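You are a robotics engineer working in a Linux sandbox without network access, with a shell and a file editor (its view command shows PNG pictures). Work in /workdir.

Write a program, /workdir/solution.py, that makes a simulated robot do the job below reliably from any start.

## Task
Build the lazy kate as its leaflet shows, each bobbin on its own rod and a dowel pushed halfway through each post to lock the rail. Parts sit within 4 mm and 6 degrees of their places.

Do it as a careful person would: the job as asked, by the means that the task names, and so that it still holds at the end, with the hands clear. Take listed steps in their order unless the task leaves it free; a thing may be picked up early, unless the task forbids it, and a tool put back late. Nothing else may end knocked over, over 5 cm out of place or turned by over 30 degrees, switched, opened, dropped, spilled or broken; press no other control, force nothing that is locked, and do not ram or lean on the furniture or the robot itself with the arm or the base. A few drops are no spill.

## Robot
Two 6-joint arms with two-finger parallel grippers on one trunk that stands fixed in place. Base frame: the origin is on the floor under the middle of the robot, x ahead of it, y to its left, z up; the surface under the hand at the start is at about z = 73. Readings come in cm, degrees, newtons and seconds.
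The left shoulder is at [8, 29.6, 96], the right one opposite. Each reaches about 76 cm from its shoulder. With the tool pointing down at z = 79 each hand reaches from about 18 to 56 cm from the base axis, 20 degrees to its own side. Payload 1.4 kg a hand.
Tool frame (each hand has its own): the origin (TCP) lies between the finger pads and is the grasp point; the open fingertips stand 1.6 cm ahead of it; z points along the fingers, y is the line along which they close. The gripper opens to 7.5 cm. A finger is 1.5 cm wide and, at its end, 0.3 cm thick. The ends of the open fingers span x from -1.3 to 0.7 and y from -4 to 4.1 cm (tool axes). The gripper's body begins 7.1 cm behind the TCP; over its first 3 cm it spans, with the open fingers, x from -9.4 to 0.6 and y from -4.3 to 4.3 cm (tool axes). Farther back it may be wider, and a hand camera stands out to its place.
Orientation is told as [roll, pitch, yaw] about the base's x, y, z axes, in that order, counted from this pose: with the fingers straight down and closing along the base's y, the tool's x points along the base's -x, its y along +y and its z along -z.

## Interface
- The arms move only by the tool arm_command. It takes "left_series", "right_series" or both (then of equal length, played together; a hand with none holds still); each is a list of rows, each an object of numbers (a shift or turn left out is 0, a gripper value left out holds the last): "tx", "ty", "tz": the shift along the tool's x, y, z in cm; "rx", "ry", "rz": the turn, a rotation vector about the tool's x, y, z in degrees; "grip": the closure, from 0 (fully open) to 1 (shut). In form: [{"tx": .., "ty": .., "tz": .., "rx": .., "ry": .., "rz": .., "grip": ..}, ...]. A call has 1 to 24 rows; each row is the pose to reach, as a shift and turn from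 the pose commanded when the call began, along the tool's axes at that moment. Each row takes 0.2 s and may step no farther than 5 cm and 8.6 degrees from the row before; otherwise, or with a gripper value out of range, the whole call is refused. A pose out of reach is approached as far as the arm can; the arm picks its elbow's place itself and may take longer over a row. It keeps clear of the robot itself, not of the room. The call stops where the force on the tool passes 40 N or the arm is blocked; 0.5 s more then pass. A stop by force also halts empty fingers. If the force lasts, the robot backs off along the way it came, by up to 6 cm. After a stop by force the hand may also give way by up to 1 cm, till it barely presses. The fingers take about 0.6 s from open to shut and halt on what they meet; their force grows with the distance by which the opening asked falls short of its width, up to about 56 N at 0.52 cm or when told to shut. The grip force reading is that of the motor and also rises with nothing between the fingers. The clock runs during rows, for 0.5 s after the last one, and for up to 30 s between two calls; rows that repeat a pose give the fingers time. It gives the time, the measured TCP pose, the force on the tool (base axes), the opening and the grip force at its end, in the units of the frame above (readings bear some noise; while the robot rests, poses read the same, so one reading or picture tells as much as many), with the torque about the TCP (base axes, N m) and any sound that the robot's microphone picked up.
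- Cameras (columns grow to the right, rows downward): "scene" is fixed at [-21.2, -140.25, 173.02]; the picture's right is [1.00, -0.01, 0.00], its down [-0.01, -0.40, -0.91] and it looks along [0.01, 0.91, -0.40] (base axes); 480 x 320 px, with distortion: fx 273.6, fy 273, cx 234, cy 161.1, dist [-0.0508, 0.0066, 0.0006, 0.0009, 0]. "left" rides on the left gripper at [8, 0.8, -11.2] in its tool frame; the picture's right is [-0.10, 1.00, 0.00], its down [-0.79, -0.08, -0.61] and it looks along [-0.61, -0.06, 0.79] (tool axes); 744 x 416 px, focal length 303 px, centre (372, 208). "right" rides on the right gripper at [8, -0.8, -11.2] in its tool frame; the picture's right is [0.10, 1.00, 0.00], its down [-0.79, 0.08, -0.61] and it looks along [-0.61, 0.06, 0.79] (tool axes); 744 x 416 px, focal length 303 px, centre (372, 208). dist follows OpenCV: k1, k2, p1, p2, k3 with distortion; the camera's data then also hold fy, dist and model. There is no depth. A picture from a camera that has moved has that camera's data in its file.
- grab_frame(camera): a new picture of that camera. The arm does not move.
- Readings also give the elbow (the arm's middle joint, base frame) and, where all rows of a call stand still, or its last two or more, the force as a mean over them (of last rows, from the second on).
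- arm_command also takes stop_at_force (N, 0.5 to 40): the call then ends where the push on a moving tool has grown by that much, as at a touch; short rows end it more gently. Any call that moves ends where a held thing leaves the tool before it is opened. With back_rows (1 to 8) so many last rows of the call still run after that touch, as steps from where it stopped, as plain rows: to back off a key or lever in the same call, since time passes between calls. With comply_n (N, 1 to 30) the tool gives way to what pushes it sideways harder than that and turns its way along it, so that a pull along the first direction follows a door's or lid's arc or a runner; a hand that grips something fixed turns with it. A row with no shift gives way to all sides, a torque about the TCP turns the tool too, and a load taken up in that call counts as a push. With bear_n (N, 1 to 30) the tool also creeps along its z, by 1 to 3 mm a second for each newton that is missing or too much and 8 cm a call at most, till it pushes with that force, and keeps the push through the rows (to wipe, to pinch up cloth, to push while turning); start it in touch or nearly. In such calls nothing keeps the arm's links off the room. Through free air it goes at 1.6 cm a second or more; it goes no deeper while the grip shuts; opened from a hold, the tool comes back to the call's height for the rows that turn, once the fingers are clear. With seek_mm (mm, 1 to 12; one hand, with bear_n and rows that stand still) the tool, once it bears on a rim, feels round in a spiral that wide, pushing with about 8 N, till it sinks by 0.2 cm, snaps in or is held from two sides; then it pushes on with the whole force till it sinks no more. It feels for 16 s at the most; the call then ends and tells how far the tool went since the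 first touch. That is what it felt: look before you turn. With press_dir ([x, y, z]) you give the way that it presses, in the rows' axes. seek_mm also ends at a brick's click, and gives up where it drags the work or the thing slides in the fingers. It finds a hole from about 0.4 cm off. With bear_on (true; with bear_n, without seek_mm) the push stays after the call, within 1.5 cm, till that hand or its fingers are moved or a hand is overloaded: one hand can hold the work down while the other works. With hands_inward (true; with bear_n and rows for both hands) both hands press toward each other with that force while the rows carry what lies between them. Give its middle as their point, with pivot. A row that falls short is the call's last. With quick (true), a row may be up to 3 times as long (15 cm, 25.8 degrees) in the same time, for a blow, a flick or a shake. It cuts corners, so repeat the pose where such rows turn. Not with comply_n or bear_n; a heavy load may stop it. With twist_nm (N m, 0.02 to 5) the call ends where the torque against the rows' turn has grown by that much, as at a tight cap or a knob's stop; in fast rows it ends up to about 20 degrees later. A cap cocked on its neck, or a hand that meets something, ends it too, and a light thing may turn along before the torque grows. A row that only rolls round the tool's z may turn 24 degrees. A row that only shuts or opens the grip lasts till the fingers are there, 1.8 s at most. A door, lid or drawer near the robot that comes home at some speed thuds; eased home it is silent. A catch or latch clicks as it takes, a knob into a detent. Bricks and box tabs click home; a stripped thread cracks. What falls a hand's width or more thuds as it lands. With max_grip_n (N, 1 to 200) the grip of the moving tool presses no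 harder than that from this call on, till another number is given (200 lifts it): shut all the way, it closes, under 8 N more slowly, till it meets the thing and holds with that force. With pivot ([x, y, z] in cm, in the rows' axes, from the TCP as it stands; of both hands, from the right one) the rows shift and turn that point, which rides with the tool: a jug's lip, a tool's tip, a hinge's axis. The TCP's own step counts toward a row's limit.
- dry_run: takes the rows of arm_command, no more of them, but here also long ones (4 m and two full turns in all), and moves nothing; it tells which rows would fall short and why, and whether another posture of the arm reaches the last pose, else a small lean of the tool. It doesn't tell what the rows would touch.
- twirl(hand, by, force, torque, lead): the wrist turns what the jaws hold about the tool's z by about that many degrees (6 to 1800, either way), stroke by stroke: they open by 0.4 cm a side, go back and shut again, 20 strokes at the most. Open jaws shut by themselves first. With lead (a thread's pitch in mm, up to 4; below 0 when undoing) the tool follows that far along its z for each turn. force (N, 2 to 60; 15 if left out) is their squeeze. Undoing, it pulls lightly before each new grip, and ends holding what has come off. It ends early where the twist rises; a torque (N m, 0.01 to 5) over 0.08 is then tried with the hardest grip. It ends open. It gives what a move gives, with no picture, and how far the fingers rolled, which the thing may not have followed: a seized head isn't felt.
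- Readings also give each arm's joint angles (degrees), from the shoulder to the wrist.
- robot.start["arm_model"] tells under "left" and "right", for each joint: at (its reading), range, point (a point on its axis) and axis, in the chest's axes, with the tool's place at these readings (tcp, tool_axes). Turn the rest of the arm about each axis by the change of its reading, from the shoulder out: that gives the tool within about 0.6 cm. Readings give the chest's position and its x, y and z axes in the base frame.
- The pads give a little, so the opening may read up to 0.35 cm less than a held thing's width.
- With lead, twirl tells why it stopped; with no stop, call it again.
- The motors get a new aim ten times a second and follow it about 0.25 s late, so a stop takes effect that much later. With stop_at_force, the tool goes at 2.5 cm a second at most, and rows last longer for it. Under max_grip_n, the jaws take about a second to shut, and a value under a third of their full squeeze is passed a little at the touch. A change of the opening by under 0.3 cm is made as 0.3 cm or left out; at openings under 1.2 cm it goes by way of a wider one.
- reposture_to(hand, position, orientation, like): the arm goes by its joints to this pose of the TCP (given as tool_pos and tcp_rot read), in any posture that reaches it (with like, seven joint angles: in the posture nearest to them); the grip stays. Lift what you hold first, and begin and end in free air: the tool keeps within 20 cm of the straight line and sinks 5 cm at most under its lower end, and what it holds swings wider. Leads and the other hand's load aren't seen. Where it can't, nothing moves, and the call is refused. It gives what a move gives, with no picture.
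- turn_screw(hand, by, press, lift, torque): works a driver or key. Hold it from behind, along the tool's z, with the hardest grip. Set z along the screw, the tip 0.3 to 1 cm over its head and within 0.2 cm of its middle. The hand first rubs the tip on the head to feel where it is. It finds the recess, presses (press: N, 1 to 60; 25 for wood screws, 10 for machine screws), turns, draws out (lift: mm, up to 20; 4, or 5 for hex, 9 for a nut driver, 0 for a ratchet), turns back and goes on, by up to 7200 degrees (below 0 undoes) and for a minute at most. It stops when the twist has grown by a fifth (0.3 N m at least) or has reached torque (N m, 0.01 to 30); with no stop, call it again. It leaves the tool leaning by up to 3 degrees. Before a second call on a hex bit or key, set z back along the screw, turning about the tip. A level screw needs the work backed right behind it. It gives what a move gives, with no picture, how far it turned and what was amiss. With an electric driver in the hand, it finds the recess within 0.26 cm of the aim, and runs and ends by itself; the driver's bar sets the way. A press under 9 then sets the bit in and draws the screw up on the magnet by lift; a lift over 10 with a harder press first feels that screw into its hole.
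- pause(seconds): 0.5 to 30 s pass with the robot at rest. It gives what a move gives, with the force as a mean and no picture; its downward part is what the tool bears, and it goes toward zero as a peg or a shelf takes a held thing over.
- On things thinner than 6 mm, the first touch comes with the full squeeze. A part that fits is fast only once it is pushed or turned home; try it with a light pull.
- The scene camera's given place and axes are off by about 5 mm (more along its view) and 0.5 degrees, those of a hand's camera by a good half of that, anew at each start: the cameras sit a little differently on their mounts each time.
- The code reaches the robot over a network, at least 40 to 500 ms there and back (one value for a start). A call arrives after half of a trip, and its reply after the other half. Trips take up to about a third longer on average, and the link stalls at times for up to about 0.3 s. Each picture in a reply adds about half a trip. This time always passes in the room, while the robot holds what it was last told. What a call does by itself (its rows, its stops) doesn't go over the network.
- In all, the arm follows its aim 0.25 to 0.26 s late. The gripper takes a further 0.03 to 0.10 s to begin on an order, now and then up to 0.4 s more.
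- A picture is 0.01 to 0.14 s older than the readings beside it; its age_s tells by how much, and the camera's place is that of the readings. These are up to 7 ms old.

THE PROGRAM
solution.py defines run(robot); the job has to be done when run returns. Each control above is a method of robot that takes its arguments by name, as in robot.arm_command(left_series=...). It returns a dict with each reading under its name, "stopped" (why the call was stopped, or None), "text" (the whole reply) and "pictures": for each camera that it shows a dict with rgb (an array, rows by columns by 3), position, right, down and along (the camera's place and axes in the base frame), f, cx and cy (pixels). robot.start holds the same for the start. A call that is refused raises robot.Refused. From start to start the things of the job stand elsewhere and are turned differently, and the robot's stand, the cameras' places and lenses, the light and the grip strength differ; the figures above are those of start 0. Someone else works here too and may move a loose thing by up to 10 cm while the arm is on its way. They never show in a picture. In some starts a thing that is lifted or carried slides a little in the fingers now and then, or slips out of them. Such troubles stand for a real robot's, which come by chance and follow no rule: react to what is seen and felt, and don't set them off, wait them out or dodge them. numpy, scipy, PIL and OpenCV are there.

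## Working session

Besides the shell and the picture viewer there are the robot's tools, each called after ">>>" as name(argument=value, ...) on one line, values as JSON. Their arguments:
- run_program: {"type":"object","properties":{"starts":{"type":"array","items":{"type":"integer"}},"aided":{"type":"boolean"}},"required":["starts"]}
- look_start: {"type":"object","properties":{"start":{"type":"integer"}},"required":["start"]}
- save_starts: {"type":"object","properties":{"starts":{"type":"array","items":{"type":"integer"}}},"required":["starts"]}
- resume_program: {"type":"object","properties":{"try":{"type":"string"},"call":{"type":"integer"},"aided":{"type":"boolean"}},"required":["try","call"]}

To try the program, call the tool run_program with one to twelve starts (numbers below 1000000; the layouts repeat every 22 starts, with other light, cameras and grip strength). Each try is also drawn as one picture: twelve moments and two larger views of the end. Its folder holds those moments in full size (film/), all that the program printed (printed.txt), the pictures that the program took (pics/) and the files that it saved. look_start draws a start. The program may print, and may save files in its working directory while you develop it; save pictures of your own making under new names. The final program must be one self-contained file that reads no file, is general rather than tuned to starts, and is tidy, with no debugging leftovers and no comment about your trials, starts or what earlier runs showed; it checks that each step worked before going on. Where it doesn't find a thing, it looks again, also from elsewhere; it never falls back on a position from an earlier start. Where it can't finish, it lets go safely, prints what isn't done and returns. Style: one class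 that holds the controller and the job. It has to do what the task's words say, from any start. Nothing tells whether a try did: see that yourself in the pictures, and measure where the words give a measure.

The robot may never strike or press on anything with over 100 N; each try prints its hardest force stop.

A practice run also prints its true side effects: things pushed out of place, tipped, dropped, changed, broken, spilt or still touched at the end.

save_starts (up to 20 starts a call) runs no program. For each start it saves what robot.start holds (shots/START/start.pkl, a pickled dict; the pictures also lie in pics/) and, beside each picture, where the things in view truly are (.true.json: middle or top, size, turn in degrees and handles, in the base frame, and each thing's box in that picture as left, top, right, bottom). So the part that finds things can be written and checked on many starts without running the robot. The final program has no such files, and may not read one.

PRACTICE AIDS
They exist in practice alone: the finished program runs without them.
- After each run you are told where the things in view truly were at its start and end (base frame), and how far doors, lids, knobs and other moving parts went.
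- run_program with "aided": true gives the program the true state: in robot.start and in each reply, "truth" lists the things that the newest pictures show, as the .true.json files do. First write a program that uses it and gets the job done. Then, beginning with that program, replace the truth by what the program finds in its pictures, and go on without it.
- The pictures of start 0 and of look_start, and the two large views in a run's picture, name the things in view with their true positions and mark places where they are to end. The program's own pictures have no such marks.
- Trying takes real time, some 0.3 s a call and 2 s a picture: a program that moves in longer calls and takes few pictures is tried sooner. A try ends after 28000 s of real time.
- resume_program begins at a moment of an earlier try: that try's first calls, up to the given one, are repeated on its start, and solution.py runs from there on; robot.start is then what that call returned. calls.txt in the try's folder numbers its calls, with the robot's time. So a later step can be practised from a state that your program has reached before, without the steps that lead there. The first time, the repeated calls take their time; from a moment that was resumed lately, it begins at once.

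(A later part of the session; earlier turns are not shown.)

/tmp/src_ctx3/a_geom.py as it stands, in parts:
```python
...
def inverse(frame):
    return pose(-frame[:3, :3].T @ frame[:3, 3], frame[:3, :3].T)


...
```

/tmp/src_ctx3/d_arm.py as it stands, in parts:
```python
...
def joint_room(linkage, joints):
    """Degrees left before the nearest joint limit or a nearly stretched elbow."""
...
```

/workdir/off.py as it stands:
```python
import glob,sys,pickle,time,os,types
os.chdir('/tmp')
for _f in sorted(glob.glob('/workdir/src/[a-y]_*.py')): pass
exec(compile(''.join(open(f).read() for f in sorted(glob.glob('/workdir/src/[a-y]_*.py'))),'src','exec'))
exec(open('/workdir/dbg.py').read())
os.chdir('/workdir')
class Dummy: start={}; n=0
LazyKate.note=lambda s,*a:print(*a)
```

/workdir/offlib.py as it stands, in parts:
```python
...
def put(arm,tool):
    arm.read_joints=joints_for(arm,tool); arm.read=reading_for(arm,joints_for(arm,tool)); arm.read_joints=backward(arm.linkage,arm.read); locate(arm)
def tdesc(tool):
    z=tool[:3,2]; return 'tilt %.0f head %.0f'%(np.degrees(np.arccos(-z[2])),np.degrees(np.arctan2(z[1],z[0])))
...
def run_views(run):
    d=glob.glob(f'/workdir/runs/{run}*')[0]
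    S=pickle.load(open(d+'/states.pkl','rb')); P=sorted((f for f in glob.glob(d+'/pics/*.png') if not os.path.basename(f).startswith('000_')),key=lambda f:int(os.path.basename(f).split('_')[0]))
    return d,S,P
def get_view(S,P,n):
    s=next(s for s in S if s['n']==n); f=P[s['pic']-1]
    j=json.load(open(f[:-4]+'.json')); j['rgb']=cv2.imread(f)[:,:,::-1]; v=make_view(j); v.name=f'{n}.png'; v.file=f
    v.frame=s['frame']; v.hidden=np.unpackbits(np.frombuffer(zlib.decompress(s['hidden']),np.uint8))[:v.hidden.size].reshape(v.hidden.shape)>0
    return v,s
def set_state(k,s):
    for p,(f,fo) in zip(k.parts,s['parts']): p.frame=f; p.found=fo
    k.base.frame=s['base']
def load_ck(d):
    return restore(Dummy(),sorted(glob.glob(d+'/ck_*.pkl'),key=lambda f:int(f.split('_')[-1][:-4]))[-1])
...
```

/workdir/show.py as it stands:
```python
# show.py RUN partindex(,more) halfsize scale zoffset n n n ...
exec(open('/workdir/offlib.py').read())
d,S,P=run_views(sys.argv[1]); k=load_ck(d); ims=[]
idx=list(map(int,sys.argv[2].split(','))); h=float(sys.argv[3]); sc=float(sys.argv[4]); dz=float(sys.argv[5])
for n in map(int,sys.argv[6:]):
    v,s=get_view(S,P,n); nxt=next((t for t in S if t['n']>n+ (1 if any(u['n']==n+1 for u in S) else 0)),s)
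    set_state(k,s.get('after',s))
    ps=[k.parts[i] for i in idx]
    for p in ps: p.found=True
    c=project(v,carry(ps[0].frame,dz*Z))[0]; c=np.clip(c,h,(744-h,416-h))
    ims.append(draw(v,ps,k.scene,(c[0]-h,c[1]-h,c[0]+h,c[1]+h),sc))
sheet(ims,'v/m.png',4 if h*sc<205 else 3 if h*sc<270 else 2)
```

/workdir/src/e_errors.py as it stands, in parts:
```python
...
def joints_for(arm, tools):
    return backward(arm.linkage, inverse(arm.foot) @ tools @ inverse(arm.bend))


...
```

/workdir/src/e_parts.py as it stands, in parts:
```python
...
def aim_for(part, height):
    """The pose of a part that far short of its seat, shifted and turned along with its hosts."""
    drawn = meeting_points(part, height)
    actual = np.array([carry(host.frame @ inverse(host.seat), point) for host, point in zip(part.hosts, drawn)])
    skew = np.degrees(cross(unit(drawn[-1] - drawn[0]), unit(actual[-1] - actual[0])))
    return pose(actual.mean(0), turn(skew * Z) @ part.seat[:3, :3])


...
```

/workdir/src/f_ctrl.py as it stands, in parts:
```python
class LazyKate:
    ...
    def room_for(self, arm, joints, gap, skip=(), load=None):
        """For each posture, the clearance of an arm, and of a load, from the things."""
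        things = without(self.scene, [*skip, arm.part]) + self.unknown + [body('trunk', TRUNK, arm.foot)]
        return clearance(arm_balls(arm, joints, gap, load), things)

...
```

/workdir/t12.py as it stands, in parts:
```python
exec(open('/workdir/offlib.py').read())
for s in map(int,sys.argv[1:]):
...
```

View /workdir/v/m.png

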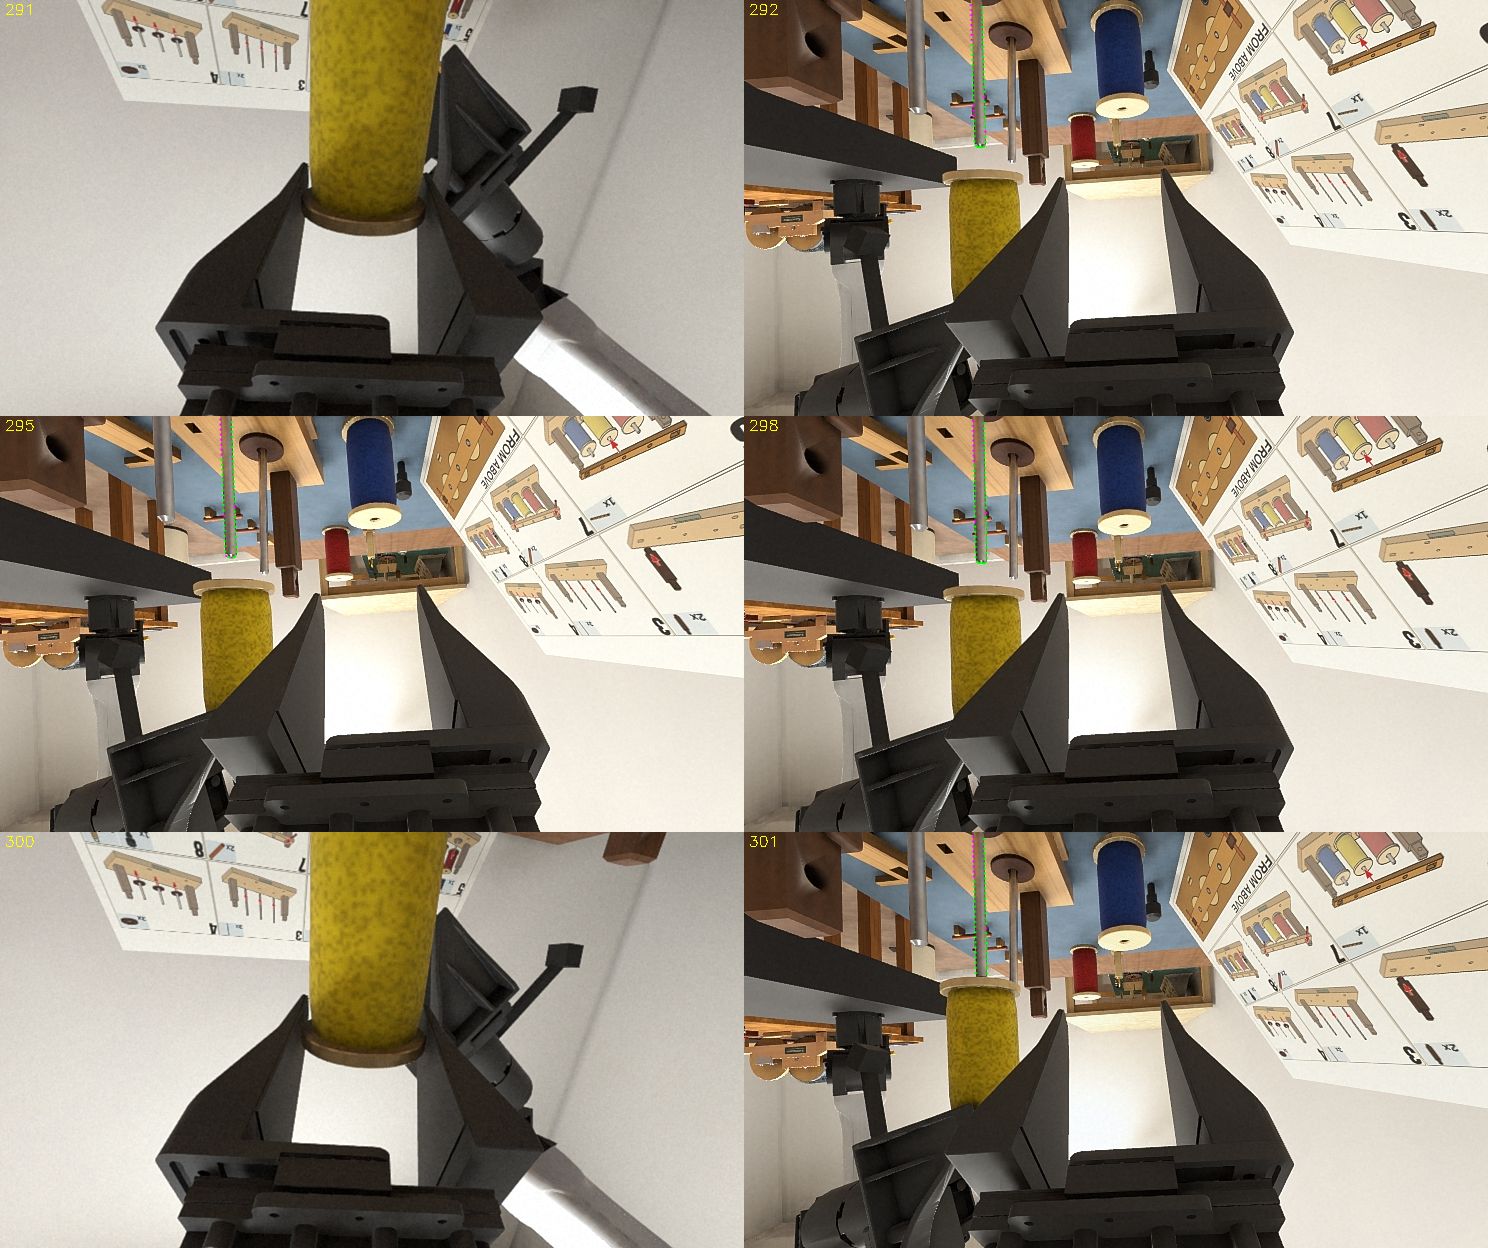

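```bash
cd /workdir && cat > /tmp/a.py <<'E'
exec(open('/workdir/offlib.py').read())
d,S,P=run_views('022_start2'); k=load_ck(d)
v,s=get_view(S,P,585); set_state(k,s)
arm=k.right; put(arm,s['tool']); arm.gap=s['gap']; p=k.parts[13]; arm.part=p; arm.width=.7; arm.hold=inverse(arm.tool)@p.frame
print(inverse(arm.hold))
tools=aim_for(p,2.1)@p.twins@inverse(arm.hold)
j=joints_for(arm,tools); sl=joint_room(arm.linkage,j); rm=k.room_for(arm,j,1.5,[p]); rm2=k.room_for(arm,j,0.7,[p])
for t,a,b,c,jj in zip(tools,sl,rm,rm2,j):
    if a>-5: print(tdesc(t),t[:3,3],round(a,1),round(b,2),round(c,2),jj)
E
python /tmp/a.py;  W=175 ./lg 022_start10 | grep -vE "miss|ERR" | sed -E 's/ \| host est[^t]*true/ | host/' | cut -c1-150 | grep -vE "^\[[0-9]+\] OFF" 
```

```text
[[-0.    0.   -1.    1.24]
 [ 0.    1.    0.    0.01]
 [ 1.   -0.   -0.    3.54]
 [ 0.    0.    0.    1.  ]]
tilt 90 head 90 [-1.29 11.4  15.31] 15.8 -5.13 -5.13 [  29.99   57.31   14.98 -162.25   60.12  -90.78]
tilt 75 head 90 [-1.29 11.45 15.63] 21.5 -1.93 -1.93 [  30.61   45.09   13.42 -120.48   56.53  -67.01]
tilt 60 head 90 [-1.29 11.57 15.93] 30.7 -0.34 -0.13 [ 32.47  41.06   2.9  -86.36  47.35 -52.32]
tilt 45 head 90 [-1.29 11.77 16.19] 42.3 -0.04 -0.11 [ 35.31  43.03 -12.32 -60.08  35.74 -45.45]
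tilt 30 head 90 [-1.29 12.03 16.38] 26.3 0.21 0.01 [ 38.75  50.75 -33.97 -35.92  23.55 -43.2 ]
tilt 90 head 90 [-0.6  11.4  15.29] 2.8 -1.23 -1.23 [  36.4    50.32   34.78 -175.24   52.98   89.06]
tilt 75 head 90 [-0.6  11.44 15.61] 10.2 -0.38 -0.38 [  37.1    35.46   34.25 -136.1    50.02  107.76]
tilt 60 head 90 [-0.6  11.56 15.92] -2.5 -0.33 -0.3 [  39.15   28.53   25.31 -101.65   42.06  120.54]
[6] STEP post ck_6.pkl t=8.2 cpu=2
[58] TROUBLE the rail was not found
[62] PLAN post left 8.7 grip [0. 0. 9.] toolz [ 0.77  0.   -0.64] drop 0.0 stop None
[71] PLAN post left 3.8 grip [ 0.15 -0.01  9.09] toolz [ 0.76 -0.   -0.65] drop 0.0 stop None
[84] t=166.1 left n=6 {'bear_n': 12, 'seek_mm': 4} tool=[  1.66 -12.89  10.11] F=[0.0, -1.5, 3.3] gap=2.71 STOP stopped in row 6 (left hand): it sank 
[93] CONFIRM post True height=0.03 aside=0.04 angle=0.66 est [  1.28 -12.81   8.71] true [  1.2 -12.8   8.8] tilt 0 axial 0.01
[93] STEP post ck_93.pkl t=172.9 cpu=20
[93] PLAN post left 9.9 grip [ 0.   0.  10.5] toolz [ 0.5   0.   -0.87] drop 0.0 stop None
[103] PLAN post left 4.9 grip [-0.19  0.01 10.5 ] toolz [ 0.49  0.   -0.87] drop 0.0 stop None
[121] CONFIRM post True height=0.02 aside=0.02 angle=0.26 est [ 1.24 12.79  8.71] true [ 1.2 12.8  8.8] tilt 0 axial 0.02
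[121] STEP rod ck_121.pkl t=216.4 cpu=23
[121] PLAN rod left 10.3 grip [0. 0. 7.] toolz [ 0.74 -0.2  -0.64] drop 0.0 stop None
[130] PLAN rod left 5.0 grip [ 0.15 -0.06  7.08] toolz [ 0.73 -0.2  -0.65] drop 0.0 stop None
[149] CONFIRM rod True height=-0.12 aside=0.05 angle=0.15 est [ 1.26 -7.07  7.88] true [ 1.3 -7.1  8. ] tilt 0 axial 0.02
[149] STEP rod ck_149.pkl t=260.2 cpu=26
[149] PLAN rod left 10.4 grip [0. 0. 7.] toolz [ 0.64  0.   -0.77] drop 0.0 stop None
[158] PLAN rod left 5.0 grip [-0.1  -0.01  6.89] toolz [ 0.63  0.01 -0.77] drop 0.0 stop None
[176] CONFIRM rod True height=-0.15 aside=0.26 angle=2.18 est [ 1.38 -0.25  7.84] true [ 1.4 -0.2  8. ] tilt 2 axial 0.01
[176] STEP rod ck_176.pkl t=301.1 cpu=30
[176] PLAN rod left 9.6 grip [0. 0. 7.] toolz [ 0.77  0.   -0.64] drop 0.0 stop None
[185] PLAN rod left 4.3 grip [ 0.19 -0.01  7.15] toolz [ 0.76 -0.   -0.65] drop 0.0 stop None
[194] t=337.1 left n=14 {'stop_at_force': 12} tool=[1.53 7.09 9.44] F=[-2.7, 2.2, 1.3] gap=0.67 STOP stopped in row 14 (left hand): the force on the t
[197] t=341.0 left n=6 {'bear_n': 12, 'seek_mm': 4} tool=[1.61 6.95 7.63] F=[1.1, -1.7, 4.7] gap=0.67 STOP stopped in row 6 (left hand): it sank and b
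[206] CONFIRM rod True height=-0.08 aside=0.19 angle=1.65 est [1.31 7.13 7.92] true [1.3 7.2 8. ] tilt 2 axial 0.02
[206] STEP washer ck_206.pkl t=348.0 cpu=33
[206] PLAN washer right 5.9 grip [-0.35 -0.61  0.96] toolz [ 0.35  0.61 -0.71] drop 6 stop None
[216] PLAN washer right 1.7 grip [-0.37 -0.64  0.78] toolz [ 0.36  0.61 -0.71] drop 5 stop None
[236] CONFIRM washer True height=-0.01 aside=0.12 angle=1.43 est [ 1.25 -7.08  2.64] true [ 1.3 -7.1  2.6] tilt 0 axial 0.02
[236] STEP washer ck_236.pkl t=397.9 cpu=37
[236] PLAN washer left 7.1 grip [-0.5  -0.5   0.96] toolz [ 0.5   0.5  -0.71] drop 3 stop None
[245] PLAN washer left 3.3 grip [-0.39 -0.39  0.95] toolz [ 0.5   0.5  -0.71] drop 3 stop None
[264] CONFIRM washer True height=-0.08 aside=0.19 angle=0.93 est [ 1.35 -0.19  2.57] true [ 1.2 -0.1  2.6] tilt 0 axial 0.04
[264] STEP washer ck_264.pkl t=447.3 cpu=40
[264] PLAN washer left 6.0 grip [-0.25 -0.07  1.22] toolz [ 0.25  0.07 -0.97] drop 6 stop None
[273] PLAN washer left 1.6 grip [-0.26 -0.04  1.2 ] toolz [ 0.23  0.07 -0.97] drop 5 stop None
[300] CONFIRM washer True height=-0.04 aside=0.11 angle=1.20 est [1.36 6.99 2.6 ] true [1.4 7.  2.6] tilt 0 axial 0.04
[300] STEP yellow bobbin ck_300.pkl t=502.6 cpu=45
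[300] PLAN yellow bobbin left 9.8 grip [0.   0.   9.75] toolz [ 0.4  -0.43 -0.81] drop 0.1 stop None
[308] PLAN yellow bobbin left 9.8 grip [0.   0.   9.75] toolz [ 0.39 -0.41 -0.82] drop 0.1 stop None
[315] PLAN yellow bobbin left 9.8 grip [0.   0.   9.75] toolz [ 0.38 -0.42 -0.82] drop 0.1 stop None
[322] PLAN yellow bobbin left 9.7 grip [0.   0.   9.75] toolz [ 0.42 -0.39 -0.82] drop 0.1 stop None
[328] PLAN yellow bobbin left 9.8 grip [0.   0.   9.75] toolz [ 0.4  -0.41 -0.82] drop 0.1 stop None
[334] PLAN yellow bobbin left 9.7 grip [0.   0.   9.75] toolz [ 0.41 -0.4  -0.82] drop 0.1 stop None
[340] PLAN yellow bobbin left 9.8 grip [0.   0.   9.75] toolz [ 0.39 -0.42 -0.82] drop 0.1 stop None
[346] PLAN yellow bobbin left 9.8 grip [0.   0.   9.75] toolz [ 0.38 -0.42 -0.82] drop 0.1 stop None
[352] PLAN yellow bobbin left 9.7 grip [0.   0.   9.75] toolz [ 0.32 -0.48 -0.82] drop 0.1 stop None
[355] PLAN yellow bobbin left 9.8 grip [0.   0.   9.75] toolz [ 0.38 -0.42 -0.82] drop 0.1 stop None
[363] TROUBLE the yellow bobbin could not be picked up
[363] PLAN yellow bobbin left 5.0 grip [ 0.07 -0.13  9.9 ] toolz [ 0.4  -0.39 -0.83] drop 0.1 stop None
[385] CONFIRM yellow bobbin True height=-0.04 aside=0.12 angle=0.08 est [ 1.25 -0.11  7.83] true [ 1.3 -0.1  7.9] tilt 0 axial 0.01
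[385] STEP blue bobbin ck_385.pkl t=627.1 cpu=61
[385] PLAN blue bobbin right 9.4 grip [0.   0.   9.75] toolz [ 0.58 -0.01 -0.82] drop 0.1 stop None
[394] PLAN blue bobbin right 4.5 grip [0.27 0.03 9.64] toolz [ 0.57 -0.   -0.82] drop 0.1 stop None
[426] CONFIRM blue bobbin True height=-0.08 aside=0.10 angle=0.84 est [ 1.29 -7.08  7.84] true [ 1.3 -7.   7.9] tilt 0 axial 0.01
[426] STEP red bobbin ck_426.pkl t=693.9 cpu=67
[426] PLAN red bobbin right 9.2 grip [0.   0.   9.75] toolz [ 0.14 -0.7  -0.7 ] drop 0.1 stop None
[436] PLAN red bobbin right 4.8 grip [ 0.02 -0.02  9.82] toolz [ 0.14 -0.71 -0.69] drop 0.1 stop None
[459] CONFIRM red bobbin True height=-0.08 aside=0.06 angle=0.71 est [1.24 7.07 7.83] true [1.3 6.9 7.9] tilt 0 axial 0.01
[459] STEP rail ck_459.pkl t=754.7 cpu=72
[459] PLAN rail right 7.4 grip [-0.   -0.65  1.73] toolz [-0.16  0.43 -0.89] drop 0.0 stop None
[468] PLAN rail right 3.9 grip [ 0.01 -0.58  1.64] toolz [-0.18  0.43 -0.88] drop 0.0 stop None
[496] CONFIRM rail True height=0.01 aside=0.09 angle=0.58 est [ 1.27  0.01 14.21] true [ 1.3  0.1 14.2] tilt 0 axial 0.01
[496] STEP dowel ck_496.pkl t=812.6 cpu=78
[496] PLAN dowel right 6.9 grip [1.35 0.   3.96] toolz [ 0.26  0.   -0.97] drop 2.1 stop None
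[505] PLAN dowel right 3.7 grip [1.19 0.02 4.08] toolz [ 0.26 -0.   -0.96] drop 2.1 stop None
[527] CONFIRM dowel True height=2.15 aside=0.22 angle=2.46 est [ -0.79 -12.78  15.07] true [ -0.9 -12.8  15.1] tilt 12 axial 0.03
[527] PUSH right 4.9 toolz [ 0.17  0.   -0.98] height 2.15
[535] CONFIRM dowel True height=1.38 aside=0.31 angle=3.69 est [ -0.13 -12.78  15.02] true [ -0.2 -12.9  15.2] tilt 7 axial 0.03
[535] PUSH right 4.9 toolz [ 0.17  0.   -0.98] height 1.38
[542] CONFIRM dowel True height=0.86 aside=0.16 angle=5.31 est [  0.38 -12.87  15.15] true [  0.3 -12.9  15.2] tilt 5 axial 0.02
[542] PUSH right 4.9 toolz [ 0.17  0.   -0.98] height 0.86
[548] CONFIRM dowel True height=0.74 aside=0.13 angle=5.81 est [  0.53 -12.93  15.2 ] true [  0.5 -12.9  15.2] tilt 4 axial 0.02
[553] CONFIRM dowel True height=0.19 aside=0.08 angle=5.19 est [  1.09 -12.91  15.23] true [  1.1 -12.9  15.2] tilt 0 axial 0.02
[558] CONFIRM dowel True height=-0.41 aside=0.10 angle=4.72 est [  1.69 -12.87  15.22] true [  1.9 -12.8  15.2] tilt 0 axial 0.10
[558] PUSH right 3.7 toolz [-0.    0.5  -0.87] height -0.41
[566] CONFIRM dowel True height=-0.19 aside=0.21 angle=4.88 est [  1.48 -12.84  15.14] true [  1.5 -12.8  15.2] tilt 0 axial 0.01
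[571] CONFIRM dowel True height=-0.09 aside=0.20 angle=4.80 est [  1.4  -12.86  15.15] true [  1.4 -12.8  15.2] tilt 0 axial 0.01
[571] STEP dowel ck_571.pkl t=938.0 cpu=84
[571] PLAN dowel right 8.0 grip [0.87 0.   3.83] toolz [ 0.26  0.   -0.97] drop 2.1 stop None
[580] PLAN dowel right 3.4 grip [ 0.8  -0.    3.97] toolz [ 0.27 -0.   -0.96] drop 2.1 stop None
[600] CONFIRM dowel True height=2.04 aside=0.33 angle=3.20 est [-0.79 12.82 14.97] true [-0.9 12.8 15.1] tilt 29 axial 0.02
[600] PUSH left 4.9 toolz [ 0.17 -0.25 -0.95] height 2.04
[609] CONFIRM dowel True height=0.27 aside=0.11 angle=3.84 est [ 0.98 12.84 15.21] true [-0.2 12.9 15.2] tilt 23 axial 0.04
[614] CONFIRM dowel True height=-0.03 aside=0.03 angle=6.26 est [ 1.28 12.8  15.27] true [ 0.4 12.9 15.2] tilt 23 axial 0.04
[614] PUSH left 3.9 toolz [-0.   -0.71 -0.71] height -0.03
[623] CONFIRM dowel True height=-0.03 aside=0.04 angle=6.57 est [ 1.28 12.77 15.28] true [ 0.4 12.9 15.2] tilt 23 axial 0.10
[623] PUSH left 3.9 toolz [-0.   -0.71 -0.71] height -0.03
[630] CONFIRM dowel True height=0.17 aside=0.01 angle=6.46 est [ 1.06 12.8  15.3 ] true [ 0.4 12.9 15.2] tilt 23 axial 0.05
[630] PUSH left 4.9 toolz [ 0.17 -0.25 -0.95] height 0.17
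[638] CONFIRM dowel True height=0.23 aside=0.08 angle=6.40 est [ 1.05 12.81 15.24] true [ 0.4 12.9 15.2] tilt 23 axial 0.05
[643] CONFIRM dowel True height=0.07 aside=0.06 angle=6.13 est [ 1.21 12.8  15.25] true [ 0.5 12.9 15.2] tilt 23 axial 0.05
[643] PUSH left 4.9 toolz [ 0.17 -0.25 -0.95] height 0.07
[650] CONFIRM dowel True height=0.08 aside=0.10 angle=4.01 est [ 1.19 12.82 15.21] true [ 1.2 12.8 15.2] tilt 23 axial 0.01
[650] STEP peg ck_650.pkl t=1076.9 cpu=91
[650] PLAN peg right 8.1 grip [-0.23  0.    3.89] toolz [ 0.77 -0.   -0.64] drop 0.0 stop None
[659] PLAN peg right 13.3 grip [0.04 0.02 3.78] toolz [ 0.77 -0.   -0.64] drop None stop [[  0.   0.   1.]
[667] PLAN peg right 8.3 grip [-0.23  0.    3.89] toolz [ 0.39  0.67 -0.63] drop 0.0 stop None
[676] PLAN peg right 3.1 grip [0.05 0.01 3.94] toolz [ 0.39  0.66 -0.65] drop 0.0 stop None
[685] t=1143.3 right n=14 {'stop_at_force': 12} tool=[-3.4   9.91  6.27] F=[-3.1, -2.6, 2.7] gap=2.04 STOP stopped in row 13 (right hand): the force o
[688] t=1148.1 right n=6 {'bear_n': 12, 'seek_mm': 4} tool=[-3.49 10.03  4.81] F=[-1.0, 0.7, 3.0] gap=2.04 STOP stopped in row 6 (right hand): it sank
[697] CONFIRM peg True height=0.06 aside=0.04 angle=0.51 est [-3.43 10.02  3.2 ] true [-3.4 10.   3.1] tilt 0 axial 0.01
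[697] STEP guide ck_697.pkl t=1155.0 cpu=98
[697] PLAN guide right 9.3 grip [0.  0.  5.5] toolz [ 0.77  0.   -0.64] drop 0.0 stop None
[707] PLAN guide right 4.3 grip [ 0.11 -0.02  5.64] toolz [ 0.77  0.   -0.64] drop 0.0 stop None
[708] TROUBLE there is no free way for the right arm
[708] PLAN guide right 4.3 grip [ 0.11 -0.02  5.64] toolz [ 0.77  0.   -0.64] drop 0.0 stop None
[708] TROUBLE there is no free way for the right arm
[708] PLAN guide right 4.3 grip [ 0.11 -0.02  5.64] toolz [ 0.77  0.   -0.64] drop 0.0 stop None
[708] TROUBLE there is no free way for the right arm
[708] PLAN guide right 4.3 grip [ 0.11 -0.02  5.64] toolz [ 0.77  0.   -0.64] drop 0.0 stop None
[727] CONFIRM guide True height=-0.10 aside=0.06 angle=0.47 est [-3.61 -3.47  5.02] true [-3.6 -3.5  5. ] tilt 0 axial 0.02
```

```bash
cd /workdir && grep -E "^\[(60[6-9]|61[0-4])\]" runs/022_start10/notes.txt | cut -c1-170; python show.py 022_start10 13 70 2.6 3.2 608 609 613 614 622 623 629 630
```

```text
[606] t=1008.3 left n=18 {'stop_at_force': 12} tool=[-3.69 13.38 15.58] F=[-5.9, 1.0, 2.2] gap=0.0 
[607] t=1010.0 left n=5  tool=[-4.8  13.32 15.37] F=[2.9, -0.9, -0.5] gap=0.0 
[608] anchor left 0.96 146 [ 0.01  0.08 -0.06 -0.12  0.19  0.16]
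[609] anchor right 0.96 113 [-0.01  0.    0.02 -0.01 -0.09  0.04]
[609] sight dowel False 0.49 100 [-0.28  0.    0.26  0.16 -0.88 -2.91] scan
[609] sight dowel True 0.53 101 [-0.27  0.03 -0.09  0.   -3.35 -1.87] scan
[609] sight post True 0.83 222 [ 0.03 -0.02  0.01 -0.08  0.17 -0.33] 
[609] CONFIRM dowel True height=0.27 aside=0.11 angle=3.84 est [ 0.98 12.84 15.21] true [-0.2 12.9 15.2] tilt 23 axial 0.04
[610] anchor left 0.97 146 [ 0.05  0.05 -0.04 -0.14  0.13  0.07]
[611] t=1016.2 left n=19 {'stop_at_force': 12} tool=[-3.18 13.34 15.89] F=[-6.0, 1.1, 1.4] gap=0.0 
[612] t=1018.0 left n=5  tool=[-4.52 13.34 15.68] F=[3.5, -0.9, 0.7] gap=0.0 
[613] anchor left 0.97 146 [ 0.03  0.05 -0.05 -0.12  0.17  0.16]
[614] anchor right 0.96 116 [-0.02 -0.    0.02 -0.02 -0.05  0.  ]
[614] sight dowel True 0.58 99 [ 0.03 -0.04  0.05  0.13 -1.09 -2.53] scan
[614] sight post True 0.81 219 [ 0.04 -0.02 -0.   -0.13  0.15 -0.37] 
[614] CONFIRM dowel True height=-0.03 aside=0.03 angle=6.26 est [ 1.28 12.8  15.27] true [ 0.4 12.9 15.2] tilt 23 axial 0.04
[614] PUSH left 3.9 toolz [-0.   -0.71 -0.71] height -0.03Traceback (most recent call last):
  File "/workdir/show.py", line 6, in <module>
    v,s=get_view(S,P,n); nxt=next((t for t in S if t['n']>n+ (1 if any(u['n']==n+1 for u in S) else 0)),s)
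        ~~~~~~~~^^^^^^^
  File "<string>", line 33, in get_view
StopIteration
```

View /workdir/v/m.png

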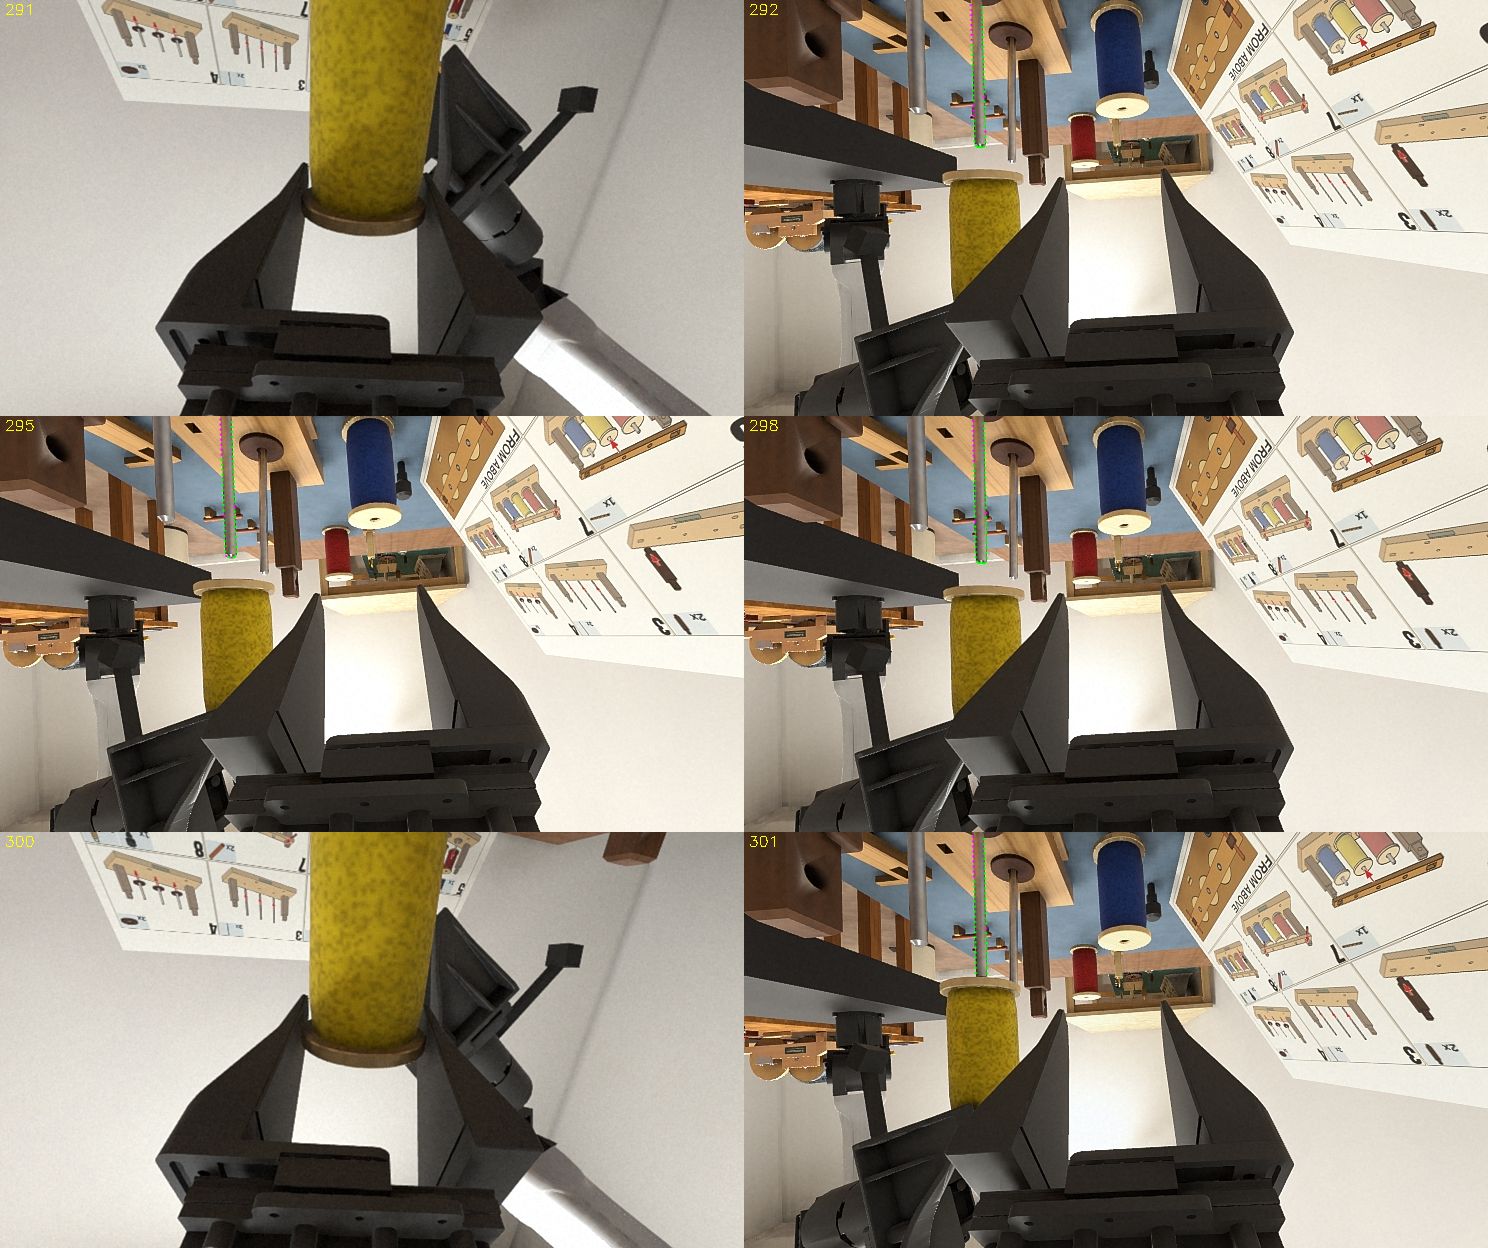

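```bash
cd /workdir && python show.py 022_start10 13 70 2.6 3.2 608 609 613 614 599 600 649 650
```

```text
(no output)
```

View /workdir/v/m.png

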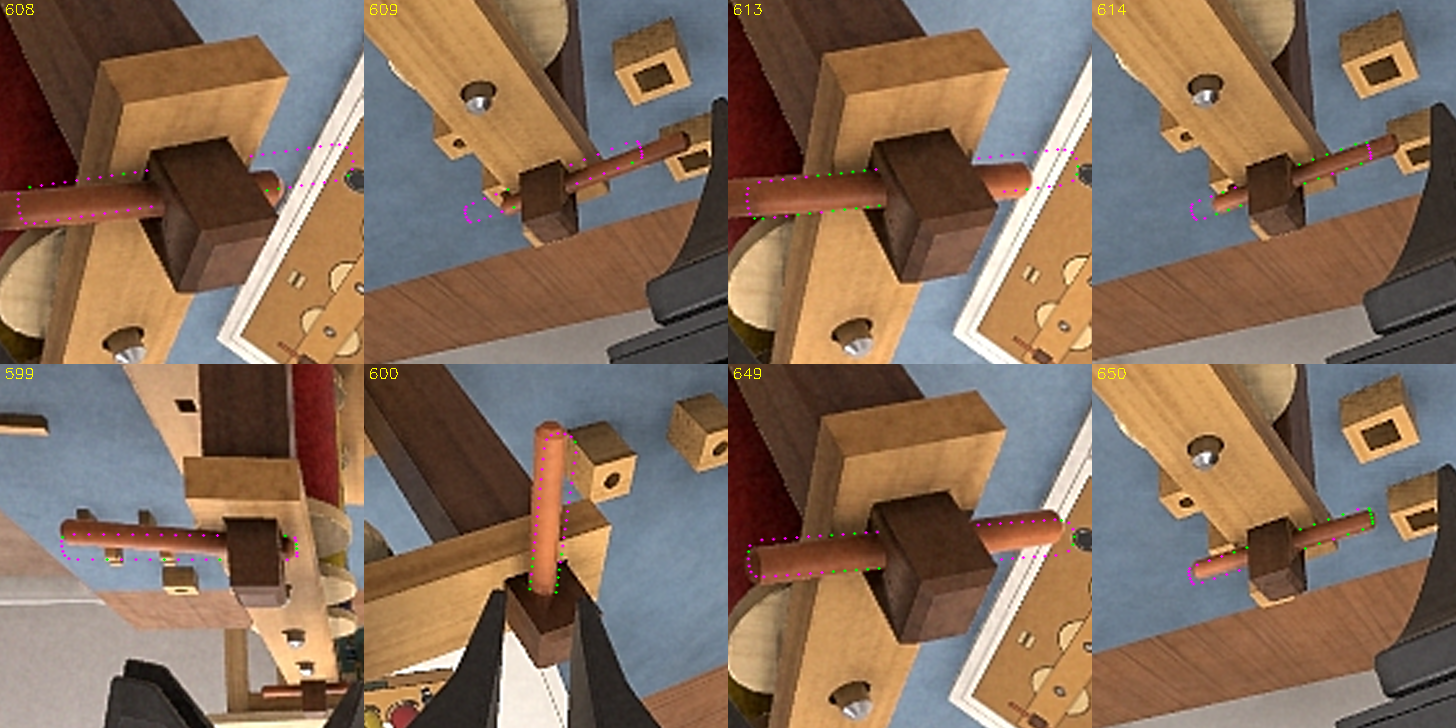

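```bash
cd /workdir && grep -E "^\[(30[0-9]|31[0-5])\]" runs/022_start10/notes.txt | cut -c1-170; grep -E "detect rail" runs/022_start10/notes.txt | cut -c1-170 | awk '$4>0.45' | head -30; grep -E "^\[(27[0-9]|28[0-2])\] t=" runs/022_start2/notes.txt | cut -c1-170; grep -E "^\[285\]" runs/022_start2/notes.txt | cut -c100-600
```

```text
[300] anchor right 0.99 160 [-0.04 -0.02 -0.    0.03 -0.03 -0.07]
[300] sight washer True 1.0 29 [ 0.1  -0.05 -0.05  1.18 -0.2  -0.  ] scan
[300] sight rod True 0.81 64 [ 0.28  0.26 -0.02 -2.09  2.09  0.02] 
[300] CONFIRM washer True height=-0.04 aside=0.11 angle=1.20 est [1.36 6.99 2.6 ] true [1.4 7.  2.6] tilt 0 axial 0.04
[300] STEP yellow bobbin ck_300.pkl t=502.6 cpu=45
[300] PLAN yellow bobbin left 9.8 grip [0.   0.   9.75] toolz [ 0.4  -0.43 -0.81] drop 0.1 stop None
[301] t=507.9 left n=16  tool=[10.39 10.79 14.21] F=[-6.4, 1.1, -1.7] gap=4.78 
[302] t=509.1 left n=1 {'max_grip_n': 200} tool=[10.52 10.79 14.29] F=[-5.0, 1.2, -0.5] gap=7.27 
[303] anchor left 0.64 117 [-0.03 -0.07  0.05 -0.02 -0.14 -0.07]
[303] sight yellow bobbin True 0.88 177 [-0.22  0.04 -0.03  0.39  0.17 -0.49] 
[303] sight blue bobbin True 0.8 65 [ 0.17 -0.02 -0.06 -0.36 -0.02 -0.  ] 
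[303] sight red bobbin True 0.83 18 [-0.07  0.39 -0.11 -0.64 -0.38 -0.01] scan
[303] sight rail None 0.92 12 [-0.02 -1.02  0.1  -1.99 -0.68 -1.07] 
[303] sight peg None 0.73 11 [-0.   -0.03 -0.    0.01 -0.18  0.  ] 
[304] t=511.5 left n=5  tool=[11.79  9.53 11.88] F=[-4.0, 2.3, -0.1] gap=7.27 
[305] anchor left 0.6 82 [ 0.02  0.04 -0.01  0.02 -0.04  0.1 ]
[305] sight yellow bobbin True 0.83 189 [-0.24 -0.12 -0.06  0.47  0.23  0.65] scan
[305] sight blue bobbin True 0.89 46 [ 0.01  0.01 -0.06 -0.28 -0.06  3.  ] 
[305] sight red bobbin None 0.0 0 [-0.07  0.39 -0.11 -0.64 -0.38 -0.01] 
[305] sight rail None 0.0 0 [ 0.    0.    0.6  -2.18 -0.4   0.  ] 
[305] sight peg False 0.45 20 [-0.15 -0.1   0.   -0.03 -0.55  0.04] scan
[306] t=514.3 left n=7  tool=[10.39 11.1  14.89] F=[4.8, -1.4, -0.6] gap=7.27 
[307] t=518.1 right n=15  tool=[-14.71 -44.58  26.91] F=[-0.1, 0.9, -1.7] gap=4.75 
[308] anchor right 0.93 189 [-0.02  0.14 -0.07  0.03  0.03  0.02]
[308] detect peg 0.77 30 6.5 [  4.11 -44.21   0.22] [-0.    0.01  1.07]
[308] detect peg 0.52 29 -1.3 [  4.12 -43.86   0.22] [-0.06 -0.26 -2.51]
[308] detect peg 0.88 26 7.7 [  2.93 -44.21   1.46] [ 0.17 -0.66 -0.  ]
[308] detect peg 0.5 28 -1.7 [  3.21 -43.68   1.43] [ 0.17 -0.1  -0.01]
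[308] detect peg 0.14 29 -12.0 [ -7.32 -63.99   0.18] [-0.05 -0.01 -0.52]
[308] detect peg 0.25 20 -6.1 [ -9.04 -62.69   0.19] [ 0.01 -0.07 -4.14]
[308] detect peg 0.17 29 -11.1 [ -6.85 -62.72   1.46] [-0.11  0.06  0.  ]
[308] PLAN yellow bobbin left 9.8 grip [0.   0.   9.75] toolz [ 0.39 -0.41 -0.82] drop 0.1 stop None
[309] t=520.5 left n=3  tool=[10.42 10.69 14.43] F=[-4.8, 1.5, -0.3] gap=7.27 
[310] anchor left 0.73 124 [ 0.03  0.02 -0.04  0.08 -0.08  0.08]
[310] sight yellow bobbin True 0.86 181 [-0.18 -0.09 -0.06  0.38  0.14  0.09] 
[310] sight blue bobbin True 0.73 64 [ 0.1   0.09 -0.05 -0.23 -0.   -0.05] 
[310] sight red bobbin True 1.0 20 [-0.09  0.45 -0.14 -0.83 -0.12 -0.03] 
[310] sight rail None 1.0 13 [ 0.01 -0.97  0.1  -2.04 -0.63 -1.06] 
[310] sight peg None 0.64 11 [ 0.    0.06 -0.01  0.   -0.1   0.  ] 
[311] t=522.9 left n=5  tool=[11.73  9.27 11.74] F=[-5.3, 2.2, 0.4] gap=7.27 
[312] anchor left 0.6 81 [ 0.01  0.   -0.   -0.05  0.13  0.06]
[312] sight yellow bobbin True 0.82 193 [-0.22 -0.05 -0.07  0.35  0.31  0.03] 
[312] sight blue bobbin True 0.8 56 [ 0.16 -0.01 -0.04 -0.2  -0.06  0.01] 
[312] sight red bobbin None 0.0 0 [-0.09  0.45 -0.14 -0.83 -0.12 -0.03] 
[312] sight rail None 0.0 0 [ 0.    0.    0.6  -2.18 -0.4   0.  ] 
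[312] sight peg False 0.41 22 [ 0.05 -0.15  0.01 -0.04 -0.04 -0.02] scan
[313] t=525.6 left n=7  tool=[10.36 10.92 14.77] F=[3.2, -1.2, -1.7] gap=7.27 
[314] t=527.0 right n=3  tool=[-14.76 -44.94  26.73] F=[-1.2, 1.8, -0.6] gap=4.75 
[315] anchor right 0.92 185 [ 0.01  0.07 -0.05 -0.05  0.    0.01]
[315] detect peg 0.87 30 8.3 [  4.2  -44.17   0.21] [-0.05  0.8   2.63]
[315] detect peg 0.59 29 0.7 [  4.09 -43.89   0.23] [-0.05 -0.24 -0.63]
[315] detect peg 1.0 26 9.9 [  2.95 -44.21   1.45] [-0.01 -1.2   0.01]
[315] detect peg 0.54 26 -0.6 [  3.26 -43.7    1.43] [ 0.15 -0.1  -0.  ]
[315] detect peg 0.17 30 -11.6 [ -7.86 -64.     0.18] [-0.07 -0.01 -0.04]
[315] detect peg 0.14 29 -12.0 [ -7.48 -63.99   0.18] [-0.03 -0.01 -0.8 ]
[315] detect peg 0.18 28 -11.3 [ -6.89 -62.73   1.46] [-0.46  0.35  0.03]
[315] PLAN yellow bobbin left 9.8 grip [0.   0.   9.75] toolz [ 0.38 -0.42 -0.82] drop 0.1 stop None
[32] detect rail 0.5 72 -6.3 [-15.75   1.01   0.67] [-1.32 -1.24  0.71]
[32] detect rail 0.49 71 -6.4 [-15.83   0.97   0.74] [-0.96 -1.23 -8.92]
[32] detect rail 0.57 87 -2.2 [-15.06  -1.57   0.85] [ 1.8   2.29 -4.55]
[60] detect rail 0.98 189 60.6 [-14.06  -4.61   1.25] [  2.76 -14.03   0.57]
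[60] detect rail 0.99 189 79.9 [-14.    -4.56   1.18] [-2.03 -0.42  0.49]
[60] detect rail 0.59 150 4.6 [-11.79  -9.28   0.96] [-0.52 -1.14  1.73]
[60] detect rail 0.98 188 59.1 [-13.99  -4.55   1.16] [-7.03 13.25  0.25]
[62] detect rail 0.99 240 84.6 [-14.02  -4.57   1.21] [  2.8  -13.99   0.61]
[62] detect rail 0.99 240 102.7 [-14.01  -4.57   1.2 ] [-2.19 -0.39  0.35]
[62] detect rail 0.99 240 83.5 [-14.    -4.57   1.2 ] [-7.15 13.17  0.08]
[270] t=407.0 left n=8  tool=[ 0.67  8.35 14.08] F=[3.7, -2.5, 0.1] gap=4.74 
[273] t=414.0 right n=22  tool=[-16.     1.45  14.21] F=[-1.2, -0.6, 0.4] gap=4.73 
[275] t=420.5 right n=24  tool=[ -1.96 -50.39  13.2 ] F=[-1.9, 1.0, 1.7] gap=4.73 
[276] t=422.5 right n=7  tool=[ -8.53 -58.49   6.74] F=[-1.8, 4.6, 1.0] gap=4.73 
[277] t=424.0 right n=1 {'max_grip_n': 200} tool=[ -8.52 -58.5    6.76] F=[-1.0, -0.1, 0.3] gap=7.33 
[279] t=425.8 right n=4  tool=[ -7.86 -57.1    4.78] F=[0.7, -0.4, 1.3] gap=7.33 
[281] t=428.1 right n=6 {'stop_at_force': 15} tool=[ -7.72 -56.27   1.85] F=[0.4, -1.5, 1.1] gap=7.33 
[282] t=429.7 right n=1 {'max_grip_n': 40} tool=[ -7.54 -56.3    1.83] F=[-2.3, 3.7, 0.1] gap=5.48 
each, approached as far as the arm can: row 16 (row 16: the arm can't take that pose from this posture; short by 0.9 cm and 1.0 degrees)
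```

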